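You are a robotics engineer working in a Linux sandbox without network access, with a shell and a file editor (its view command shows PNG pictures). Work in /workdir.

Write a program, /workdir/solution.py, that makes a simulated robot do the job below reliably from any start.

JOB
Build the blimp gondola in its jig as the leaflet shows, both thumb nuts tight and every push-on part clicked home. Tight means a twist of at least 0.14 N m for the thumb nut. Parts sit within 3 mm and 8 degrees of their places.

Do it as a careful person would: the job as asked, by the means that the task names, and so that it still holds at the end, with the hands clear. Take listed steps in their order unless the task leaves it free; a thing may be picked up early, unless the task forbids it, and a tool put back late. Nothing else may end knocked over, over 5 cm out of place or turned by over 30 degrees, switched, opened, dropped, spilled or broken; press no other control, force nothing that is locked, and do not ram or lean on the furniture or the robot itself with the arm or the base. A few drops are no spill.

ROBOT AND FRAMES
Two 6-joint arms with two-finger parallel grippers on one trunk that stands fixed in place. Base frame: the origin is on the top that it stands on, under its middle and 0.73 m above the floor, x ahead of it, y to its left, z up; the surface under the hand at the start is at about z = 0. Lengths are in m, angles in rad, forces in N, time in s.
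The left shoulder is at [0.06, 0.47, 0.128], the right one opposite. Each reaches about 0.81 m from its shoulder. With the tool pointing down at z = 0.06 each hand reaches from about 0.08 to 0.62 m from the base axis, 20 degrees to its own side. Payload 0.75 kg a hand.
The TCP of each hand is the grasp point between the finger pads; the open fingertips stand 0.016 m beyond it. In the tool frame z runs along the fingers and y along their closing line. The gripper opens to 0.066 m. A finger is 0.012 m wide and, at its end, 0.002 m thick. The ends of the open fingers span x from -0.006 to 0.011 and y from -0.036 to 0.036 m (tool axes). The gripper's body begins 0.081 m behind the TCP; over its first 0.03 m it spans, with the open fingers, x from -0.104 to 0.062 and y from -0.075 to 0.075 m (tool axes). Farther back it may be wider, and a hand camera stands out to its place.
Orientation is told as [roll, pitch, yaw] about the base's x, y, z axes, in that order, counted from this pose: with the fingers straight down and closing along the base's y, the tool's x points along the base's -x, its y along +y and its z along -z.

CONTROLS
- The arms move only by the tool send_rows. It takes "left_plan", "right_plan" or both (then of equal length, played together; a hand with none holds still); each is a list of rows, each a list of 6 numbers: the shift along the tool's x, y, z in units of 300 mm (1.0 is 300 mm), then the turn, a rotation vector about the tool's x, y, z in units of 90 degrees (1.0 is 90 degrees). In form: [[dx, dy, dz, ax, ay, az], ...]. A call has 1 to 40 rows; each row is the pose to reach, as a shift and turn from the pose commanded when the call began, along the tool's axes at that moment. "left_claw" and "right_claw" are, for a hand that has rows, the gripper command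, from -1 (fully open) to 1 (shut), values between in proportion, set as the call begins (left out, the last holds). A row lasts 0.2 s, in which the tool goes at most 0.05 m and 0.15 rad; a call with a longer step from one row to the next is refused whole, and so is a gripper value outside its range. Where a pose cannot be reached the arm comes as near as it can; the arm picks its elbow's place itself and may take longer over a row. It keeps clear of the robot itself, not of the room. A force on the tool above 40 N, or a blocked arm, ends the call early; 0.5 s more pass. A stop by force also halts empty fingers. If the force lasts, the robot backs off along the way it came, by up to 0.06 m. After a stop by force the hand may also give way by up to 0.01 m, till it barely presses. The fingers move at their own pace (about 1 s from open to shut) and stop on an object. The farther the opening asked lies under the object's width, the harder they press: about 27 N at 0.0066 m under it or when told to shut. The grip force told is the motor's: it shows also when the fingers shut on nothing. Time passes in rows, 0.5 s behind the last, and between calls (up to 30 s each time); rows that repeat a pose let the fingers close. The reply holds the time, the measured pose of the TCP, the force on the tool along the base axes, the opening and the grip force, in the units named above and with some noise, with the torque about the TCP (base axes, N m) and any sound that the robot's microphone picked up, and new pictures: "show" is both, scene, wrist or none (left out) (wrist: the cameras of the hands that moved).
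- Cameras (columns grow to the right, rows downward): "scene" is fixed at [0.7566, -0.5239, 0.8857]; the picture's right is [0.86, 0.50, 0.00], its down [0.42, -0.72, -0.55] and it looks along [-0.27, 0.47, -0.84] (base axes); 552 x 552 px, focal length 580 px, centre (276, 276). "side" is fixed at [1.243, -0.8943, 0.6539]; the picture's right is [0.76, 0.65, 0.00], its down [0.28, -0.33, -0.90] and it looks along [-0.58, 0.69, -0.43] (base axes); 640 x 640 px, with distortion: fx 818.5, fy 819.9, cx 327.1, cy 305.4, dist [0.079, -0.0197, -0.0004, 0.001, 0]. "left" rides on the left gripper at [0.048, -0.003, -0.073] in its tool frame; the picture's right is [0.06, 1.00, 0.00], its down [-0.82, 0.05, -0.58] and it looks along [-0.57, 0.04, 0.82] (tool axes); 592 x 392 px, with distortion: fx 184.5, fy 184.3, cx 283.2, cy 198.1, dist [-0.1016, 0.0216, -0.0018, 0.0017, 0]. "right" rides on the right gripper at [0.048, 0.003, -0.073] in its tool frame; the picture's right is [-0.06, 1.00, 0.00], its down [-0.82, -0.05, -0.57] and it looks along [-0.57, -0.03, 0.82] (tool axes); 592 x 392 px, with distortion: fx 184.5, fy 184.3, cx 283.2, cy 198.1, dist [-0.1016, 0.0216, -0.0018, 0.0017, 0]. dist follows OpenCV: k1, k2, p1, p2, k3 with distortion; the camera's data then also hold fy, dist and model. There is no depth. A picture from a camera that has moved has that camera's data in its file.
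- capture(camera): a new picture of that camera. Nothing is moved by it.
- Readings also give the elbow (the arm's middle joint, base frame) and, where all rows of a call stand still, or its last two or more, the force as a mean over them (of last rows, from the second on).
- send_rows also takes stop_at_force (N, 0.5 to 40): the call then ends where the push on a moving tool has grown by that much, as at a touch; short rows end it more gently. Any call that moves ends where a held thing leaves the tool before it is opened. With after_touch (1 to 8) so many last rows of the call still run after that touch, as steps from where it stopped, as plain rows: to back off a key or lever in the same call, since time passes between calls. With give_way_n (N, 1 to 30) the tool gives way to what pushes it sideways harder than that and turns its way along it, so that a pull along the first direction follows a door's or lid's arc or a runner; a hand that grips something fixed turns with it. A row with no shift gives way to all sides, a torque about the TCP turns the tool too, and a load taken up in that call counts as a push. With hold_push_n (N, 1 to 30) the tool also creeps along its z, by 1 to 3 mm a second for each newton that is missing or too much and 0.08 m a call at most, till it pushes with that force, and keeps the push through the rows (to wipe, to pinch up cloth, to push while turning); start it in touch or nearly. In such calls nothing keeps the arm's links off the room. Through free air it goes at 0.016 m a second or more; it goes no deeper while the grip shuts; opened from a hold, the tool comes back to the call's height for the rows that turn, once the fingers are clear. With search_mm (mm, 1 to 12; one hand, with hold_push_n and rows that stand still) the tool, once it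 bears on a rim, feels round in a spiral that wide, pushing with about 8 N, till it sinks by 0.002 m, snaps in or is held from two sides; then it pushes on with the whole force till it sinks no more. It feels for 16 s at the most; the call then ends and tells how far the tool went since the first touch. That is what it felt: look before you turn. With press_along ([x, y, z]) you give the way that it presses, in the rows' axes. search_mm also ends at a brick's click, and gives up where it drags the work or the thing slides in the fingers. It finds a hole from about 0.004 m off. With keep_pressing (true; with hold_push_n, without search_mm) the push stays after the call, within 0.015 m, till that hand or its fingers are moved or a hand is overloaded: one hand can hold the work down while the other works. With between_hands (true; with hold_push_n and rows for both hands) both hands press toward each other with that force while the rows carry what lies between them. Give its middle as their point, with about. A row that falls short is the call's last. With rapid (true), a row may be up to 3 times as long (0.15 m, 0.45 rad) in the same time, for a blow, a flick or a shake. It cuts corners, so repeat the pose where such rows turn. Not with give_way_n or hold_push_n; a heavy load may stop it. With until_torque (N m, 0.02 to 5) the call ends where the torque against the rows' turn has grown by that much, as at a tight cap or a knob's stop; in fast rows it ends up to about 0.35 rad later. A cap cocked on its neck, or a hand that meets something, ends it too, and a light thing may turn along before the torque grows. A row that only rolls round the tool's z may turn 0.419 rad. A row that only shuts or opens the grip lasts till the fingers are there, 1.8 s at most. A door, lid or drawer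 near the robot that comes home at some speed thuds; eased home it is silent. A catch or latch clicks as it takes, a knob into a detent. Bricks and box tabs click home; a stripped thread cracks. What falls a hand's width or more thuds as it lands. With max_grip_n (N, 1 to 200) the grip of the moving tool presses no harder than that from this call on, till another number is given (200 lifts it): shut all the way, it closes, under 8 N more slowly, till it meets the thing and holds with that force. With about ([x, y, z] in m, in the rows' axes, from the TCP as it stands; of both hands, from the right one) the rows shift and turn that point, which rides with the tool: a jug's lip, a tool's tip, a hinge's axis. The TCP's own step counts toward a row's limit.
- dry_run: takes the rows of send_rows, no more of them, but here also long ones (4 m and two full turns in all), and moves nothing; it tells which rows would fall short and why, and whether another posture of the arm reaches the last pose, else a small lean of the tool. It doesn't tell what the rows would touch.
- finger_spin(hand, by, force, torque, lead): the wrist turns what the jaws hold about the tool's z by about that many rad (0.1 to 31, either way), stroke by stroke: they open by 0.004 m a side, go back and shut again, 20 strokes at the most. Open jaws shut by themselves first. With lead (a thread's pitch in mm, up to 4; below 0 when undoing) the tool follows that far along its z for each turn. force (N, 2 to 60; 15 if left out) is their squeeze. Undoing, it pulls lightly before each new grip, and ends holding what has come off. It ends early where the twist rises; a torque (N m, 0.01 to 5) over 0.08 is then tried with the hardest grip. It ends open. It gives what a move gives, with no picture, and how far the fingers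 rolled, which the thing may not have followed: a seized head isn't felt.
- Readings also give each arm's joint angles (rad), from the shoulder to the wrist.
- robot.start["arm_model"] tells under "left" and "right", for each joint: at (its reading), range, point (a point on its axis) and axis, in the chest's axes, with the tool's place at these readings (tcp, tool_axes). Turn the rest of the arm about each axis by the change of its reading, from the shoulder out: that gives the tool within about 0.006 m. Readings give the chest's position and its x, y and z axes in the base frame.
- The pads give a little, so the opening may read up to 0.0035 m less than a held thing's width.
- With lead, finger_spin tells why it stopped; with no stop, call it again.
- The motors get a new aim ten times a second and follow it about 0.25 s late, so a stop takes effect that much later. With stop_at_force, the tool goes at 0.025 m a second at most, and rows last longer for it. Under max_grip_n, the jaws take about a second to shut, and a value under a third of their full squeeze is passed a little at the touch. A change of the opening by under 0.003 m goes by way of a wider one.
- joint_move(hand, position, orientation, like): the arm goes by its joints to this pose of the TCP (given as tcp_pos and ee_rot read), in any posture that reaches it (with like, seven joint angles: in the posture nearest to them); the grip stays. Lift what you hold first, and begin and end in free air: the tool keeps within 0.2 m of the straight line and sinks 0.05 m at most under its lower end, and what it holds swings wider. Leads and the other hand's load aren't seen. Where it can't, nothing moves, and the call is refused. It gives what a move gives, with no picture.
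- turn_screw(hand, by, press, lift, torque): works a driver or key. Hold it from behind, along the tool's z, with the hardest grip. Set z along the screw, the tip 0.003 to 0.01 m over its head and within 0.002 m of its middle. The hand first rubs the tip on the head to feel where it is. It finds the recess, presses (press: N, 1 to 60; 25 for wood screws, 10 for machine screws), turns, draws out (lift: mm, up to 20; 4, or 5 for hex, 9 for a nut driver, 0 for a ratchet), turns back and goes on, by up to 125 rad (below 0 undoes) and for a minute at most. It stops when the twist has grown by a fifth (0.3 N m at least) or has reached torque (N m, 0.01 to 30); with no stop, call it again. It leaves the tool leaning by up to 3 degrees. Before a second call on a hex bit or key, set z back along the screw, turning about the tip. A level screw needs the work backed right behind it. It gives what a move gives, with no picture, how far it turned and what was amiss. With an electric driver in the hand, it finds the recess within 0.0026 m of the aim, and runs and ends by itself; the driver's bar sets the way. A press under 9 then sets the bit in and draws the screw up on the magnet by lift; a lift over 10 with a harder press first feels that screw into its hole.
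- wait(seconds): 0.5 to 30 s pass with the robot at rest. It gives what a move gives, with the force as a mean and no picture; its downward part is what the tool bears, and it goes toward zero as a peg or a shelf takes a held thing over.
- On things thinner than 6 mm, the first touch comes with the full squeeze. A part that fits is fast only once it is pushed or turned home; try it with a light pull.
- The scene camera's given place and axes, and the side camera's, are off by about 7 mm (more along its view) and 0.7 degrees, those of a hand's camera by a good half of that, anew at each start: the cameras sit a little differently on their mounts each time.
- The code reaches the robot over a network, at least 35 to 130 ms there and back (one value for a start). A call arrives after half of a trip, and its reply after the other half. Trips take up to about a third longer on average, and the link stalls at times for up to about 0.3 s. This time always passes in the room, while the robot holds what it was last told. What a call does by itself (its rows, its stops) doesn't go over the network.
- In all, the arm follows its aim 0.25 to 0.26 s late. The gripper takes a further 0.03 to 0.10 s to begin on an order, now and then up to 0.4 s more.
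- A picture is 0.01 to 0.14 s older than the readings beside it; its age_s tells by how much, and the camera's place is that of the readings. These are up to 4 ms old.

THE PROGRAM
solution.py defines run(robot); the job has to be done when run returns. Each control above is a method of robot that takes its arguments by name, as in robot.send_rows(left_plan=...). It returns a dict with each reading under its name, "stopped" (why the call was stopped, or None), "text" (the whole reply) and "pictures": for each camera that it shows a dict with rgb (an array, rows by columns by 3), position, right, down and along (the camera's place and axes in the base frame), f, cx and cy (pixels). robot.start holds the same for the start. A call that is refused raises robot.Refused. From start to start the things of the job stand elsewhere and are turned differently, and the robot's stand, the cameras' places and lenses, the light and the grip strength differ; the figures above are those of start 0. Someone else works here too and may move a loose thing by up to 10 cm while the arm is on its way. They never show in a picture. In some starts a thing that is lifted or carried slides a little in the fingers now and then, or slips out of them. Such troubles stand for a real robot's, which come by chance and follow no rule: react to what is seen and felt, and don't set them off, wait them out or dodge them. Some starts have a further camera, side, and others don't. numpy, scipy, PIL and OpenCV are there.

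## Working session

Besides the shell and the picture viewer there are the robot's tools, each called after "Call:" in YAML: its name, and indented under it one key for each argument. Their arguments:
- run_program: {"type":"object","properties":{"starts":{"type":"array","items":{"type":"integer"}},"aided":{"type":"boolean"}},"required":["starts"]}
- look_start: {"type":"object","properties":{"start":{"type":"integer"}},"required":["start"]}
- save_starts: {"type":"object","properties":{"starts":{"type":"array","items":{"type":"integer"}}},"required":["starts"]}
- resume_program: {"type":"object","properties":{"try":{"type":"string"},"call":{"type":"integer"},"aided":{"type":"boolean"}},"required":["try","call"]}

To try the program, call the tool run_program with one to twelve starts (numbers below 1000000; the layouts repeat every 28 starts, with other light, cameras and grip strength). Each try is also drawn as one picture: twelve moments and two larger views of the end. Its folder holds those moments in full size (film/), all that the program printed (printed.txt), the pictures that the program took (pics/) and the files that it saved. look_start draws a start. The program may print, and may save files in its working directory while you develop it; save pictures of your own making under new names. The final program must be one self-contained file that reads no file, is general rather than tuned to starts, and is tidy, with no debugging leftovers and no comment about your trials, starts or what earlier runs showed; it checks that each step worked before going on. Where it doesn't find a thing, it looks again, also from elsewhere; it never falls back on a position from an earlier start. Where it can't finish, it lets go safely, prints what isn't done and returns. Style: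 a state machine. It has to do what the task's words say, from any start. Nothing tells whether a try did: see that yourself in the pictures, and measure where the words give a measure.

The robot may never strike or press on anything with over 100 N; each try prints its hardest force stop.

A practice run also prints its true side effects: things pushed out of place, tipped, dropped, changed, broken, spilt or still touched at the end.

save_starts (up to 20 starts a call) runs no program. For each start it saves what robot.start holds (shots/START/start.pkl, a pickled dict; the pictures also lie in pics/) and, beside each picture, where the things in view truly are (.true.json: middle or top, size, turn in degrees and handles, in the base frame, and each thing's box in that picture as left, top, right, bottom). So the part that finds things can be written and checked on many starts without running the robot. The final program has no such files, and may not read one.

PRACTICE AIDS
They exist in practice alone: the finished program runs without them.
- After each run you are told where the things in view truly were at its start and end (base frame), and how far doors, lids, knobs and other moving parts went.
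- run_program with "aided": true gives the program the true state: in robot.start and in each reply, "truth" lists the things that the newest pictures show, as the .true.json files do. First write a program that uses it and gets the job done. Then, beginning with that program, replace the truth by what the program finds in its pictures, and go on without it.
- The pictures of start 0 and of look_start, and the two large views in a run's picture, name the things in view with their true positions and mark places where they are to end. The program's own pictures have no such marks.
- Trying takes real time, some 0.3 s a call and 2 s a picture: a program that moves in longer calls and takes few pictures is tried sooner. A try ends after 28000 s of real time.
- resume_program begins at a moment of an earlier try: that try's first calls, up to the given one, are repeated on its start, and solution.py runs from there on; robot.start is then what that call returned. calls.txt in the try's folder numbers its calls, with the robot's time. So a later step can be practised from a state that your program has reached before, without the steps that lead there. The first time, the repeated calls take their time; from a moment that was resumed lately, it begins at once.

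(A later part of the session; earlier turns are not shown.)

View /workdir/dev/v/a.png

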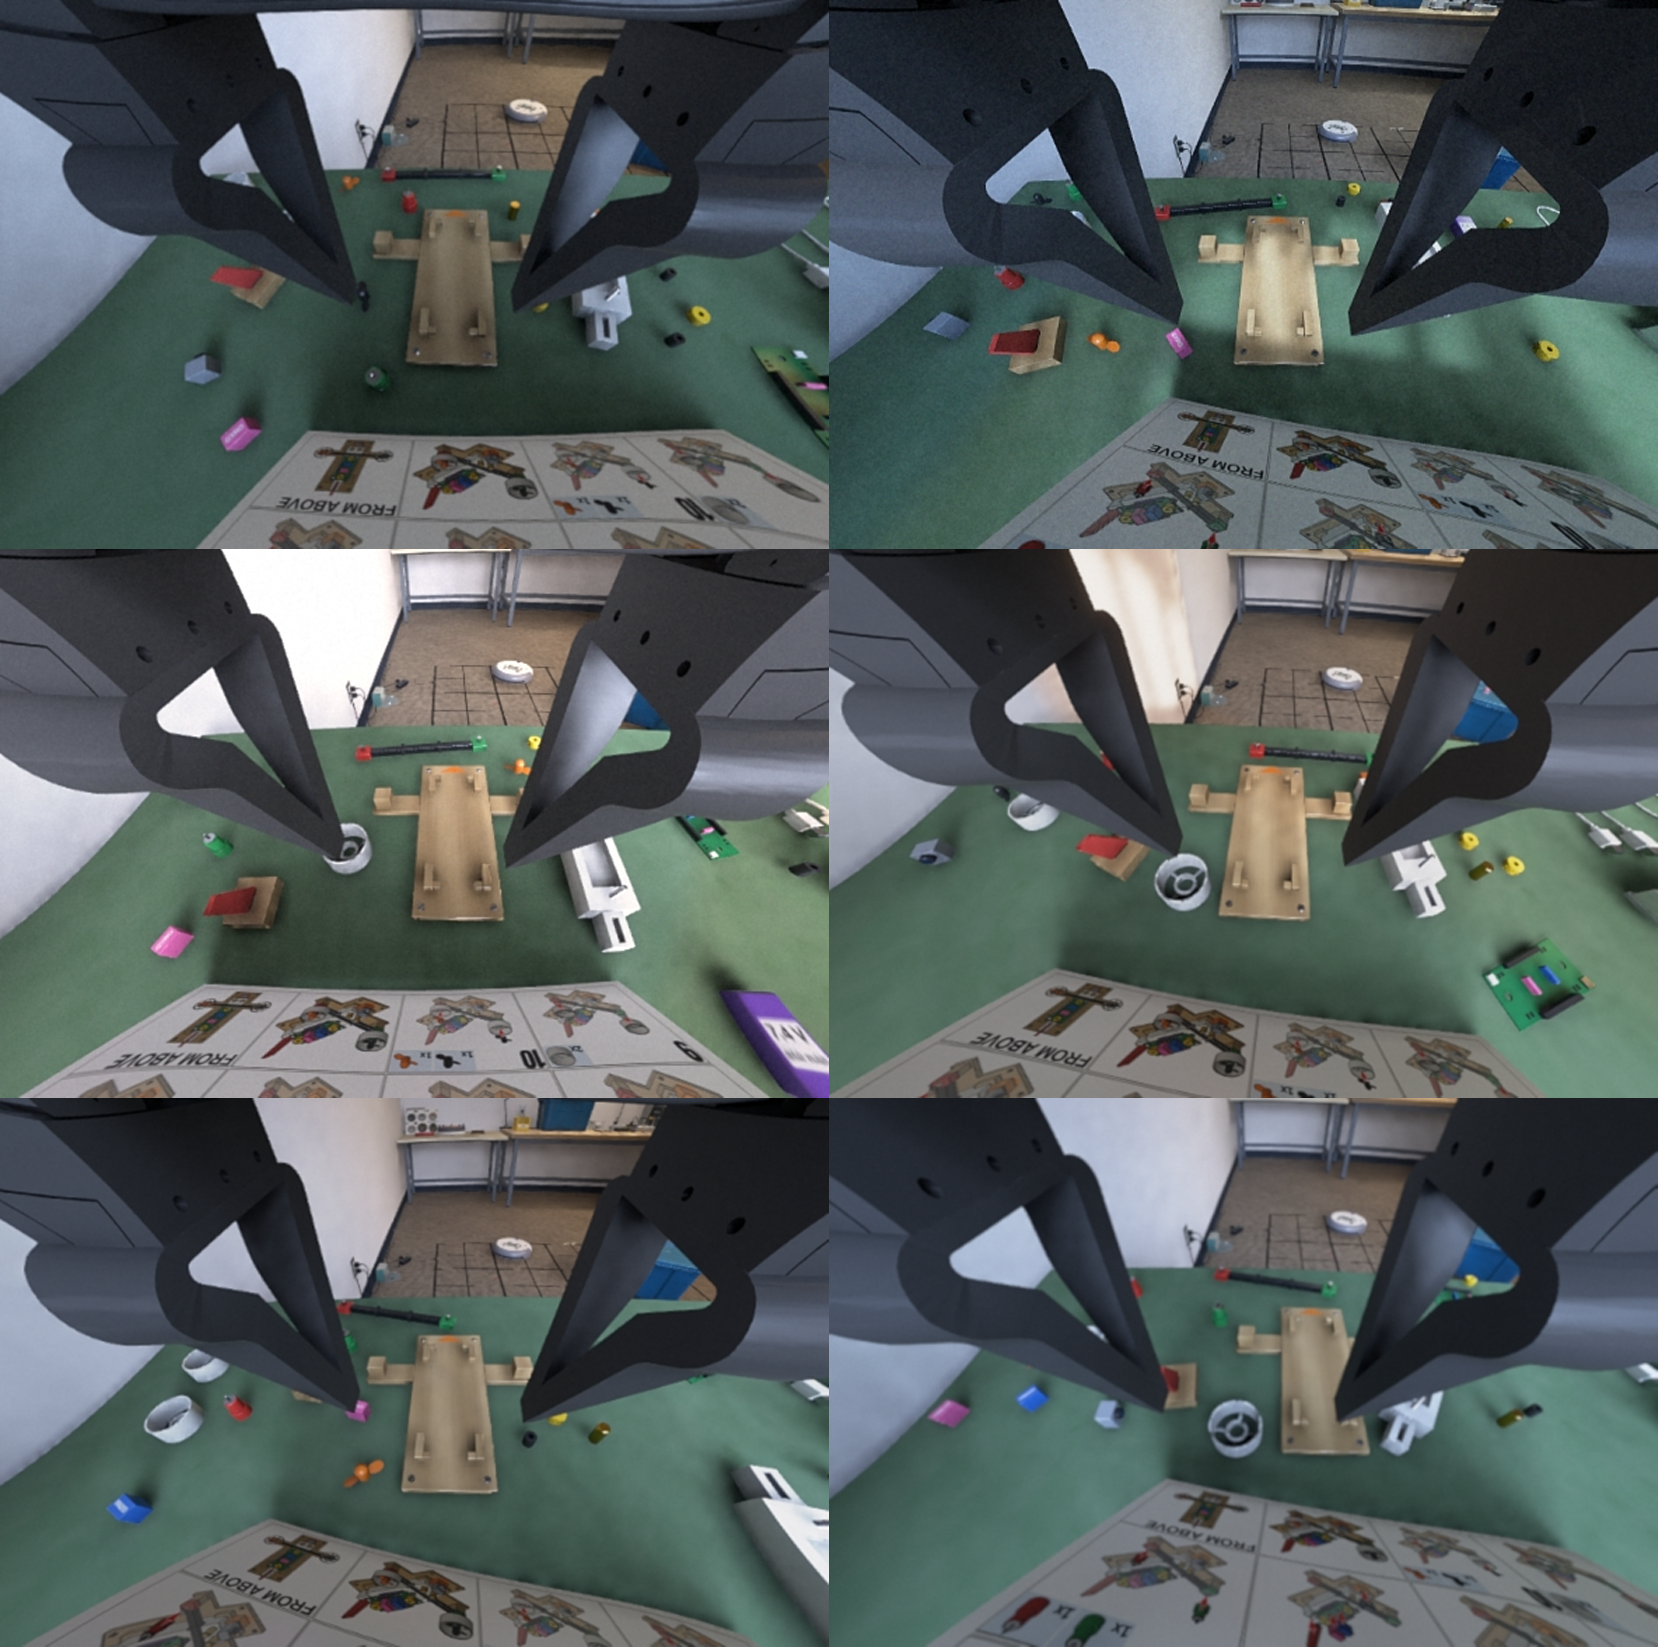

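```bash
cd /workdir; cat > dev/geo.py <<'E'
import numpy as np, cv2, pickle
from scipy.spatial.transform import Rotation as Rot
R0=np.diag([-1.,1,-1])
def rpy2R(r): return Rot.from_euler('xyz',r).as_matrix()@R0
def R2rpy(R): return Rot.from_matrix(R@R0).as_euler('xyz')
def load(i): return pickle.load(open(f'/workdir/shots/{i}/start.pkl','rb'))
def camR(p): return np.array([p['right'],p['down'],p['along']],float).T
def K(p): return np.array([[p['f'],0,p['cx']],[0,p.get('fy',p['f']),p['cy']],[0,0,1.]])
def D(p): return np.array(p.get('dist',np.zeros(5)),float)
def rays(p,uv):
    uv=np.asarray(uv,float).reshape(-1,1,2)
    n=cv2.undistortPointsIter(uv,K(p),D(p),None,None,(3,50,1e-9)).reshape(-1,2)
    return np.c_[n,np.ones(len(n))]@camR(p).T
def onplane(p,uv,z=0):
    r=rays(p,uv); c=np.array(p['position'])
    return c+r*((z-c[2])/r[:,2:3])
def proj(p,X):
    X=(np.asarray(X,float).reshape(-1,3)-p['position'])@camR(p)
    return cv2.projectPoints(X,np.zeros(3),np.zeros(3),K(p),D(p))[0].reshape(-1,2)
def tri(ps,uvs):
    A=np.zeros((3,3));b=np.zeros(3)
    for p,uv in zip(ps,uvs):
        r=rays(p,uv)[0]; r/=np.linalg.norm(r); M=np.eye(3)-np.outer(r,r); A+=M; b+=M@np.array(p['position'])
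    return np.linalg.solve(A,b)
E
python3 - <<'E'
import sys; sys.path.insert(0,'/workdir/dev')
from geo import *
s=load(0)['pictures']
print(onplane(s['scene'],[(143,315),(260,158),(55,272)]))
print(tri([s['scene'],s['side']],[(18,182),(68,188)]))
print(tri([s['scene'],s['side']],[(184,22),(253,137)]))
print(tri([s['scene'],s['side']],[(143,315),(141,368)]))
print(onplane(s['scene'],[(243,235),(270,202),(381,258),(357,293)],0.008))
E
```

```text
[[ 3.06535329e-01 -2.12178961e-01 -1.11022302e-16]
 [ 2.88626041e-01  2.14026280e-01  0.00000000e+00]
 [ 1.12140339e-01 -2.21005600e-01  0.00000000e+00]]
[ 0.17048902 -0.22931971  0.28198918]
[0.15241403 0.18842512 0.28089594]
[ 0.3136953  -0.22720808  0.02363602]
[[0.36851879 0.01914402 0.008     ]
 [0.371436   0.11498885 0.008     ]
 [0.61668774 0.1020206  0.008     ]
 [0.61143181 0.01150318 0.008     ]]
```

```bash
cd /workdir; cat > dev/lib0.py <<'E'
import numpy as np, cv2, pickle, os
from scipy.spatial.transform import Rotation as Rot
from geo import *
def Rz(a): return Rot.from_euler('z',a).as_matrix()
def Ry(a): return Rot.from_euler('y',a).as_matrix()
def Rx(a): return Rot.from_euler('x',a).as_matrix()
def rv(R): return Rot.from_matrix(R).as_rotvec()
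def ex(v): return Rot.from_rotvec(v).as_matrix()
class Bot:
    def __init__(s,robot):
        s.r=robot; s.last=robot.start; s.log=[]
        s.cmd={h:s.pose(h) for h in('left','right')}
    def pose(s,h): return np.array(s.last[h+'_tcp_pos']),rpy2R(s.last[h+'_ee_rot'])
    def note(s,rep,tag=''):
        s.last=rep; s.log.append((tag,{h:(p.copy(),R.copy()) for h,(p,R) in s.cmd.items()},rep)); return rep
    def save(s): pickle.dump(s.log,open('log.pkl','wb'))
    def rows(s,h,poses,tag='',claw=None,**kw):
        p0,Q=s.cmd[h]
        plan=[list(Q.T@(p-p0)/0.3)+list(rv(Q.T@R)/(np.pi/2)) for p,R in poses]
        kw[h+'_plan']=[[float(x) for x in r] for r in plan]
        if claw is not None: kw[h+'_claw']=claw
        rep=s.r.send_rows(**kw)
        s.cmd[h]=poses[-1]
        s.note(rep,tag)
        if rep['stopped']:
            print('STOP',tag,rep['stopped']); s.cmd[h]=s.pose(h)
        return rep
    def go(s,h,p,R,tag='',step=0.04,turn=0.13,hold=1,**kw):
        p=np.array(p,float)
        while True:
            p0,Q=s.cmd[h]; w=rv(Q.T@R)
            n=max(1,int(np.ceil(max(np.linalg.norm(p-p0)/step,np.linalg.norm(w)/turn))))
            m=n if (n+hold<=40 and np.linalg.norm(w)<1.55) else min(n-1,30,max(1,int(n*1.5/max(np.linalg.norm(w),1e-9))))
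            ps=[(p0+(p-p0)*k/n,Q@ex(w*k/n)) for k in range(1,m+1)]
            if m==n: return s.rows(h,ps+[ps[-1]]*hold,tag,**kw)
            rep=s.rows(h,ps,tag,**{k:v for k,v in kw.items() if k!='show'})
            if rep['stopped']: return rep
E
cat > solution.py <<'E'
import sys, os
sys.path.insert(0,'/workdir/dev')
from lib0 import *
def run(robot):
    print(os.getcwd(), [m for m in dir(robot) if m[0]!='_'])
    b=Bot(robot)
    b.go('right',[0.40,-0.35,0.28],R0)
    b.go('left',[0.48,0.15,0.25],R0)
    for a in (-1,-2):
        r=b.go('left',[0.48,0.15,0.25],Rz(a)@R0); print(r['left_joint angles'])
    sgn=1
    if abs(r['left_joint angles'][6])>2.5: print('wrong way')
    print(r['text'])
    r=robot.dry_run(left_plan=[[0,0,0,0,0,0.7]]); print(r)
    r=robot.dry_run(left_plan=[[0,0,0,0,0,-0.7]]); print(r)
    b.save()
E
```

```text
(no output)
```

Call:
run_program:
  starts: [0]

```text
start 0: the program ran to its end; ended at 9 s after 6 calls; force stops 0; side effects: none; picture: runs/004_start0/film.png
truly, at the start (base frame, m): gondola hull middle [0.5, -0.131, 0.029], turned 79.0 degrees; flight battery middle [0.576, -0.243, 0.01], turned 118.0 degrees; propeller duct middle [0.662, 0.48, 0.014], turned 102.0 degrees; ballast slug middle [0.58, -0.344, 0.015], turned 77.0 degrees; board spacer middle [0.493, -0.236, 0.008], turned 88.0 degrees; propeller duct middle [0.552, 0.341, 0.014], turned 147.0 degrees; ballast slug middle [0.596, -0.029, 0.015], turned -167.0 degrees; board spacer middle [0.4, -0.204, 0.008], turned -93.0 degrees; control board middle [0.343, -0.328, 0.005], turned -90.0 degrees; motor boom middle [0.699, 0.084, 0.011], turned 92.0 degrees; motor pod middle [0.614, 0.135, 0.021], turned 35.0 degrees; blimp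 propeller middle [0.671, 0.256, 0.011], turned -35.0 degrees; thumb nut middle [0.446, -0.047, 0.006], turned -37.0 degrees; motor pod middle [0.343, 0.137, 0.021], turned -122.0 degrees; blimp propeller middle [0.446, 0.176, 0.011], turned 20.0 degrees; thumb nut middle [0.433, -0.251, 0.006], turned -56.0 degrees
truly, at the end (base frame, m): gondola hull middle [0.5, -0.131, 0.029], turned 79.0 degrees; flight battery middle [0.576, -0.243, 0.01], turned 118.0 degrees; propeller duct middle [0.662, 0.48, 0.014], turned 102.0 degrees; ballast slug middle [0.58, -0.344, 0.015], turned 77.0 degrees; board spacer middle [0.493, -0.236, 0.008], turned 88.0 degrees; propeller duct middle [0.552, 0.341, 0.014], turned 147.0 degrees; ballast slug middle [0.596, -0.029, 0.015], turned -167.0 degrees; board spacer middle [0.4, -0.204, 0.008], turned -93.0 degrees; control board middle [0.343, -0.328, 0.005], turned -90.0 degrees; motor boom middle [0.699, 0.084, 0.011], turned 92.0 degrees; motor pod middle [0.614, 0.135, 0.021], turned 35.0 degrees; blimp propeller middle [0.671, 0.256, 0.011], turned -35.0 degrees; thumb nut middle [0.446, -0.047, 0.006], turned -37.0 degrees; motor pod middle [0.343, 0.137, 0.021], turned -122.0 degrees; blimp propeller middle [0.446, 0.176, 0.011], turned 20.0 degrees; thumb nut middle [0.433, -0.251, 0.006], turned -56.0 degrees
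/workdir/runs/004_start0 ['Refused', 'start']
[0.707, 0.782, 0.0, 0.283, 0.0, 2.08, -0.286]
[0.707, 0.777, 0.0, 0.311, 0.002, 2.066, -1.293]
time_s: 8.5
left_tcp_pos: [0.4523, 0.1347, 0.2394]
left_ee_rot: [-0.014, 0.002, -2.0]
left_wrist_force: [-2.3, 1.1, -2.0]
left_torque: [-0.08, -0.17, 0.04]
left_grip_width: 0.066
left_grasp_force: 0.0
left_joint angles: [0.707, 0.777, 0.0, 0.311, 0.002, 2.066, -1.293]
left_elbow: [0.2521, 0.3057, 0.2999]
right_tcp_pos: [0.4023, -0.3489, 0.2751]
right_ee_rot: [0.003, 0.016, -0.003]
right_wrist_force: [2.6, 1.0, -0.7]
right_torque: [-0.01, -0.11, -0.03]
right_grip_width: 0.066
right_grasp_force: 0.0
right_joint angles: [0.335, 0.035, 0.0, 1.37, 0.009, 1.749, 0.339]
right_elbow: [0.1261, -0.4471, 0.4259]
left joints allow a turn about the tool's z of: [1.745, -4.363]
chest position: [-0.0001, 0.0, 0.1282]
chest axes: [[1.0, 0.0, 0.0], [0.0, 1.0, 0.0], [0.0, 0.0, 1.0]]
{'stopped': None, 'text': 'every row is in reach', 'every row is in reach': '', 'pictures': {}}
{'stopped': None, 'text': 'every row is in reach', 'every row is in reach': '', 'pictures': {}}
```

```bash
cd /workdir; cat runs/004_start0/calls.txt; ls runs/004_start0 runs/004_start0/*/; python3 - <<'E'
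import sys; sys.path.insert(0,'/workdir/dev')
from geo import *
np.set_printoptions(precision=4,suppress=True)
for i in (0,5,9):
  s=load(i)
  for h in ('left','right'):
    m=s['arm_model'][h]
    P=np.array(m['point']);A=np.array(m['axis']);q=np.array(m['at'])
    # bring to zero
    T=np.eye(4);T[:3,:3]=np.array(m['tool_axes']).T;T[:3,3]=m['tcp']
    P=P.copy();A=A.copy()
    for j in range(7):
        if j==2: continue
        a=A[j]/np.linalg.norm(A[j]); R=Rot.from_rotvec(-q[j]*a).as_matrix()
        for k in range(j+1,7): P[k]=P[j]+R@(P[k]-P[j]);A[k]=R@A[k]
        T[:3,3]=P[j]+R@(T[:3,3]-P[j]);T[:3,:3]=R@T[:3,:3]
    if i==0: print(h);print(np.c_[P,A]);print(T)
    else: print(P[3],P[5],T[:3,3])
E
```

```text
1 2.0 s send_rows
2 3.7 s send_rows
3 6.1 s send_rows
4 8.5 s send_rows
5 8.6 s dry_run
6 8.8 s dry_run
runs/004_start0:
calls.txt
film
film.png
log.pkl
pics
printed.txt
solution.py

runs/004_start0/film/:
00_0s.png
01_0s.png
02_0s.png
03_6s.png
04_6s.png
05_6s.png
06_6s.png
07_6s.png
08_6s.png
09_9s.png
10_9s.png
11_9s.png

runs/004_start0/pics/:
000_left.json
000_left.png
000_right.json
000_right.png
000_scene.json
000_scene.png
000_side.json
000_side.png
left
[[ 0.06    0.47   -0.048   0.      0.     -1.    ]
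 [ 0.06    0.47    0.      0.0001  1.      0.    ]
 [ 0.06    0.47    0.      0.      0.      0.    ]
 [ 0.1195  0.47    0.3     0.0001  1.     -0.    ]
 [ 0.1195  0.47    0.5    -0.      0.     -1.    ]
 [ 0.1195  0.47    0.6     0.0002  1.     -0.    ]
 [ 0.1194  0.47    0.7047  0.     -0.0001 -1.    ]]
[[ 1.      0.0009 -0.0008  0.1193]
 [-0.0009  1.      0.0001  0.47  ]
 [ 0.0008 -0.      1.      0.7997]
 [ 0.      0.      0.      1.    ]]
right
[[ 0.06   -0.47   -0.048   0.      0.      1.    ]
 [ 0.06   -0.47    0.     -0.      1.      0.    ]
 [ 0.06   -0.47    0.      0.      0.      0.    ]
 [ 0.1195 -0.4701  0.3    -0.      1.      0.    ]
 [ 0.1196 -0.47    0.5     0.0001 -0.      1.    ]
 [ 0.1196 -0.47    0.6    -0.      1.      0.0001]
 [ 0.1196 -0.47    0.7047  0.0001 -0.0001  1.    ]]
[[ 1.     -0.0008 -0.0007  0.1194]
 [ 0.0008  1.     -0.0001 -0.47  ]
 [ 0.0008  0.      1.      0.7997]
 [ 0.      0.      0.      1.    ]]
[0.1195 0.47   0.3   ] [0.1195 0.47   0.6   ] [0.1194 0.47   0.7997]
[ 0.1196 -0.47    0.3001] [ 0.1196 -0.47    0.6   ] [ 0.1195 -0.47    0.7998]
[0.1195 0.47   0.3001] [0.1195 0.47   0.6001] [0.1195 0.47   0.7999]
[ 0.1195 -0.47    0.3   ] [ 0.1195 -0.4701  0.6   ] [ 0.1195 -0.47    0.7997]
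```

```bash
cd /workdir; cat >> dev/lib0.py <<'E'
SH={'left':np.array([0.06,0.47,0.128]),'right':np.array([0.06,-0.47,0.128])}
SG={'left':-1.,'right':1.}
L1=np.hypot(0.0595,0.3);A1=np.arctan2(0.0595,0.3);L2=0.3;L3=0.1998
LO=np.array([-3.05,-1.815,0.035,-3.05,-1.83,-3.05]);HI=np.array([3.05,1.2217,3.1,3.05,2.199,3.05])
def fk(h,q):
    s=SG[h];R=Rz(s*q[0])@Ry(q[1]);e=SH[h]+R@[0.0595,0,0.3];R=R@Ry(q[2]);w=e+R@[0,0,L2]
    R=R@Rz(s*q[3])@Ry(q[4])@Rz(s*q[5]);return w+R[:,2]*L3,R,e,w
def ik(h,p,R):
    s=SG[h];w=np.array(p)-R[:,2]*L3-SH[h];d=np.linalg.norm(w)
    if d>L1+L2: return None
    az=np.arctan2(w[1],w[0]);el=np.arctan2(np.hypot(w[0],w[1]),w[2])
    a=np.arccos((L1*L1+d*d-L2*L2)/(2*L1*d));b=np.arccos((L2*L2+d*d-L1*L1)/(2*L2*d))
    q2=el-a-A1;q3=el+b-q2
    M=(Rz(az)@Ry(q2+q3)).T@R
    return np.array([s*az,q2,q3,s*np.arctan2(M[1,2],M[0,2]),np.arccos(M[2,2]),s*np.arctan2(M[2,1],-M[2,0])])
def ok(q,m=0.03): return q is not None and (q>LO+m).all() and (q<HI-m).all()
E
cat > dev/planleaf.py <<'E'
from lib0 import *
np.set_printoptions(precision=3,suppress=True)
o=np.array([0.299,0,0.0]);u=np.array([-0.042,0.999,0]);v=np.array([-0.137,-0.006,0.281]);v/=np.linalg.norm(v);n=np.cross(u,v)
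body=np.array([[x,y,z] for x in(-0.104,0.07) for y in(-0.075,0.075) for z in(-0.081,-0.15)]+[[0,y,0.016] for y in (-0.036,0.036)])
rng=np.random.default_rng(0)
out=[]
for row,hv in enumerate((0.235,0.145,0.055)):
  for col,hu in enumerate((-0.155,-0.052,0.052,0.155)):
    c=o+u*hu+v*hv; h='left' if hu>0 else 'right'; best=None
    for k in range(6000):
        R=Rz(rng.uniform(-.6,.6))@Ry(rng.uniform(0.3,1.4))@Rz(rng.uniform(-.3,.3))@R0
        d=rng.uniform(0.1,0.16); a=rng.uniform(0.0,0.25)
        cam=c-R@np.array([-np.sin(a),0,np.cos(a)])*d; p=cam-R@[0.048,0,-0.073]
        B=p+body@R.T
        if ((B-o)@n).min()<0.022 or B[:,2].min()<0.06: continue
        q=ik(h,p,R)
        if not ok(q,0.05): continue
        sc=d/abs((c-cam)@n/d)**.5
        if best is None or sc<best[0]: best=(sc,h,p,R,q,d)
    print(row,col,best and (best[0],best[2],R2rpy(best[3]),best[4],best[5]))
    if best: out.append((row,col,h,best[2],best[3]))
pickle.dump(out,open('/workdir/dev/leafposes.pkl','wb'))
E
cd dev; python3 -c "
from lib0 import *
s=load(0)
for h in ('left','right'): print(ik(h,s[h+'_tcp_pos'],rpy2R(s[h+'_ee_rot'])),s[h+'_joint angles'])
"; python3 planleaf.py
```

```text
[9.56357024e-01 5.52840341e-01 7.97820596e-01 1.20794346e-03
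 1.80650768e+00 9.51569972e-01] [0.956, 0.553, 0.0, 0.798, 0.002, 1.808, 0.951]
[ 8.87761013e-01  1.99934429e-01  1.19369337e+00 -4.80885857e-06
  1.76217741e+00  8.84710631e-01] [0.888, 0.199, 0.0, 1.194, 0.002, 1.763, 0.883]
0 0 (np.float64(0.10384905927443629), array([ 0.255, -0.154,  0.199]), array([0.13 , 0.738, 0.17 ]), array([0.757, 0.351, 1.365, 0.541, 1.952, 0.705]), 0.10008662577163667)
0 1 (np.float64(0.10452040593316644), array([ 0.251, -0.057,  0.2  ]), array([-0.141,  0.727, -0.089]), array([0.923, 0.704, 0.767, 0.612, 2.141, 1.171]), 0.10035021953866555)
0 2 (np.float64(0.10285491262121343), array([0.245, 0.051, 0.194]), array([0.028, 0.872, 0.091]), array([0.883, 0.662, 0.927, 0.759, 2.029, 1.139]), 0.10101024869567024)
0 3 (np.float64(0.10428589071568188), array([0.242, 0.146, 0.191]), array([-0.226,  0.921, -0.219]), array([0.742, 0.409, 1.399, 0.69 , 1.989, 0.703]), 0.10342417421380354)
1 0 (np.float64(0.10501509023367528), array([ 0.292, -0.145,  0.119]), array([0.214, 0.786, 0.362]), array([0.726, 0.59 , 1.277, 0.493, 1.922, 0.468]), 0.10192532195998968)
1 1 (np.float64(0.10444679517829458), array([ 0.286, -0.057,  0.12 ]), array([-0.262,  0.789, -0.201]), array([0.867, 0.902, 0.707, 0.596, 2.131, 1.124]), 0.10066240485598266)
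1 2 (np.float64(0.10380785920677507), array([0.286, 0.05 , 0.112]), array([-0.04 ,  0.88 , -0.002]), array([0.826, 0.845, 0.87 , 0.701, 1.979, 0.942]), 0.10234216075287507)
1 3 (np.float64(0.10588868165672805), array([0.283, 0.145, 0.118]), array([-0.104,  0.776, -0.189]), array([0.739, 0.544, 1.343, 0.493, 1.866, 0.587]), 0.10257498135643582)
2 0 (np.float64(0.1412545740987639), array([ 0.329, -0.143,  0.075]), array([0.051, 0.669, 0.313]), array([0.739, 0.708, 1.154, 0.322, 1.871, 0.445]), 0.12592633313380605)
2 1 (np.float64(0.1392801259884514), array([ 0.323, -0.056,  0.073]), array([-0.013,  0.7  , -0.07 ]), array([0.806, 0.881, 0.847, 0.535, 1.873, 0.912]), 0.12432500701859575)
2 2 (np.float64(0.13982689295837517), array([0.318, 0.05 , 0.074]), array([-0.059,  0.678, -0.077]), array([0.827, 0.888, 0.822, 0.517, 1.882, 0.817]), 0.12414123151932965)
2 3 (np.float64(0.1409379728693897), array([0.33 , 0.156, 0.076]), array([-0.007,  0.439,  0.026]), array([0.719, 0.484, 1.46 , 0.298, 1.527, 0.684]), 0.12303531032769499)
```

```bash
cd /workdir; cat > solution.py <<'E'
import sys, os
sys.path.insert(0,'/workdir/dev')
from lib0 import *
def run(robot):
    b=Bot(robot)
    P=pickle.load(open('/workdir/dev/leafposes.pkl','rb'))
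    home={'right':[0.36,-0.36,0.25],'left':[0.36,0.36,0.25]}
    b.go('left',home['left'],R0)
    for h in ('right','left'):
        for row,col,hh,p,R in sorted(P,key=lambda t:(t[0],t[1]*(-1)**t[0])):
            if hh!=h: continue
            r=b.go(h,p+[0,0,0.008],R,f'leaf{row}{col}',hold=2,show='wrist'); print(row,col,r[h+'_tcp_pos'],p)
        b.go(h,p+[0.0,0,0.12],R)
        b.go(h,home[h],R0)
    robot.capture(camera='side')
    b.save()
E
```

```text
(no output)
```

Call:
run_program:
  starts: [0]

```text
start 0: the program ran to its end; ended at 32 s after 18 calls; force stops 0; side effects: none; picture: runs/005_start0/film.png
truly, at the start (base frame, m): gondola hull middle [0.5, -0.131, 0.029], turned 79.0 degrees; flight battery middle [0.576, -0.243, 0.01], turned 118.0 degrees; propeller duct middle [0.662, 0.48, 0.014], turned 102.0 degrees; ballast slug middle [0.58, -0.344, 0.015], turned 77.0 degrees; board spacer middle [0.493, -0.236, 0.008], turned 88.0 degrees; propeller duct middle [0.552, 0.341, 0.014], turned 147.0 degrees; ballast slug middle [0.596, -0.029, 0.015], turned -167.0 degrees; board spacer middle [0.4, -0.204, 0.008], turned -93.0 degrees; control board middle [0.343, -0.328, 0.005], turned -90.0 degrees; motor boom middle [0.699, 0.084, 0.011], turned 92.0 degrees; motor pod middle [0.614, 0.135, 0.021], turned 35.0 degrees; blimp propeller middle [0.671, 0.256, 0.011], turned -35.0 degrees; thumb nut middle [0.446, -0.047, 0.006], turned -37.0 degrees; motor pod middle [0.343, 0.137, 0.021], turned -122.0 degrees; blimp propeller middle [0.446, 0.176, 0.011], turned 20.0 degrees; thumb nut middle [0.433, -0.251, 0.006], turned -56.0 degrees
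truly, at the end (base frame, m): gondola hull middle [0.5, -0.131, 0.029], turned 79.0 degrees; flight battery middle [0.576, -0.243, 0.01], turned 118.0 degrees; propeller duct middle [0.662, 0.48, 0.014], turned 102.0 degrees; ballast slug middle [0.58, -0.344, 0.015], turned 77.0 degrees; board spacer middle [0.493, -0.236, 0.008], turned 88.0 degrees; propeller duct middle [0.552, 0.341, 0.014], turned 147.0 degrees; ballast slug middle [0.596, -0.029, 0.015], turned -167.0 degrees; board spacer middle [0.4, -0.204, 0.008], turned -93.0 degrees; control board middle [0.343, -0.328, 0.005], turned -90.0 degrees; motor boom middle [0.699, 0.084, 0.011], turned 92.0 degrees; motor pod middle [0.614, 0.135, 0.021], turned 35.0 degrees; blimp propeller middle [0.671, 0.256, 0.011], turned -35.0 degrees; thumb nut middle [0.446, -0.047, 0.006], turned -37.0 degrees; motor pod middle [0.343, 0.137, 0.021], turned -122.0 degrees; blimp propeller middle [0.446, 0.176, 0.011], turned 20.0 degrees; thumb nut middle [0.433, -0.251, 0.006], turned -56.0 degrees
0 0 [0.257, -0.1533, 0.2109] [ 0.25545357 -0.15383794  0.19919079]
0 1 [0.2506, -0.056, 0.2107] [ 0.25115843 -0.05733058  0.20045117]
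1 1 [0.2857, -0.0565, 0.1299] [ 0.28576807 -0.05728709  0.11987927]
1 0 [0.2928, -0.1441, 0.1216] [ 0.29222687 -0.14515607  0.118753  ]
2 0 [0.3292, -0.1456, 0.0842] [ 0.32927182 -0.14312164  0.07454699]
2 1 [0.3232, -0.0568, 0.0838] [ 0.32304796 -0.05558826  0.0734941 ]
0 2 [0.2439, 0.0531, 0.2028] [0.24452815 0.05125489 0.19417844]
0 3 [0.2426, 0.1449, 0.1948] [0.24213321 0.14560103 0.19122726]
1 3 [0.2807, 0.1457, 0.1301] [0.28262997 0.1449135  0.11848397]
1 2 [0.2861, 0.0509, 0.1216] [0.28645158 0.05021072 0.11203994]
2 2 [0.3174, 0.0512, 0.086] [0.31843593 0.05021585 0.07412827]
2 3 [0.3297, 0.155, 0.077] [0.33012953 0.15577387 0.07565972]
```

```bash
cd /workdir/dev; python3 - <<'E'
from lib0 import *
L=pickle.load(open('/workdir/runs/005_start0/log.pkl','rb'))
o=np.array([0.299,0,0.0]);u=np.array([-0.042,0.999,0]);v=np.array([-0.137,-0.006,0.281]);v/=np.linalg.norm(v)
T={}
for tag,cmd,r in L:
    if tag.startswith('leaf') and r['pictures']:
        row,col=int(tag[4]),int(tag[5]);p=list(r['pictures'].values())[0]
        c=o+u*(-0.155,-0.052,0.052,0.155)[col]+v*(0.235,0.145,0.055)[row]
        g=np.linspace(-0.07,0.07,800);U,V=np.meshgrid(g,-g)
        X=c+U[...,None]*u+V[...,None]*v
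        m=proj(p,X).reshape(800,800,2).astype(np.float32)
        im=cv2.remap(p['rgb'],m[...,0],m[...,1],cv2.INTER_CUBIC).astype(float)
        im=np.clip(im/np.percentile(im.reshape(-1,3),85,axis=0)*235,0,255).astype(np.uint8)
        T[row,col]=im
for row in range(3):
    cv2.imwrite(f'v/leaf{row}.png',np.vstack([np.hstack([T[row,0],T[row,1]]),np.hstack([T[row,2],T[row,3]])])[...,::-1])
E
```

```text
(no output)
```

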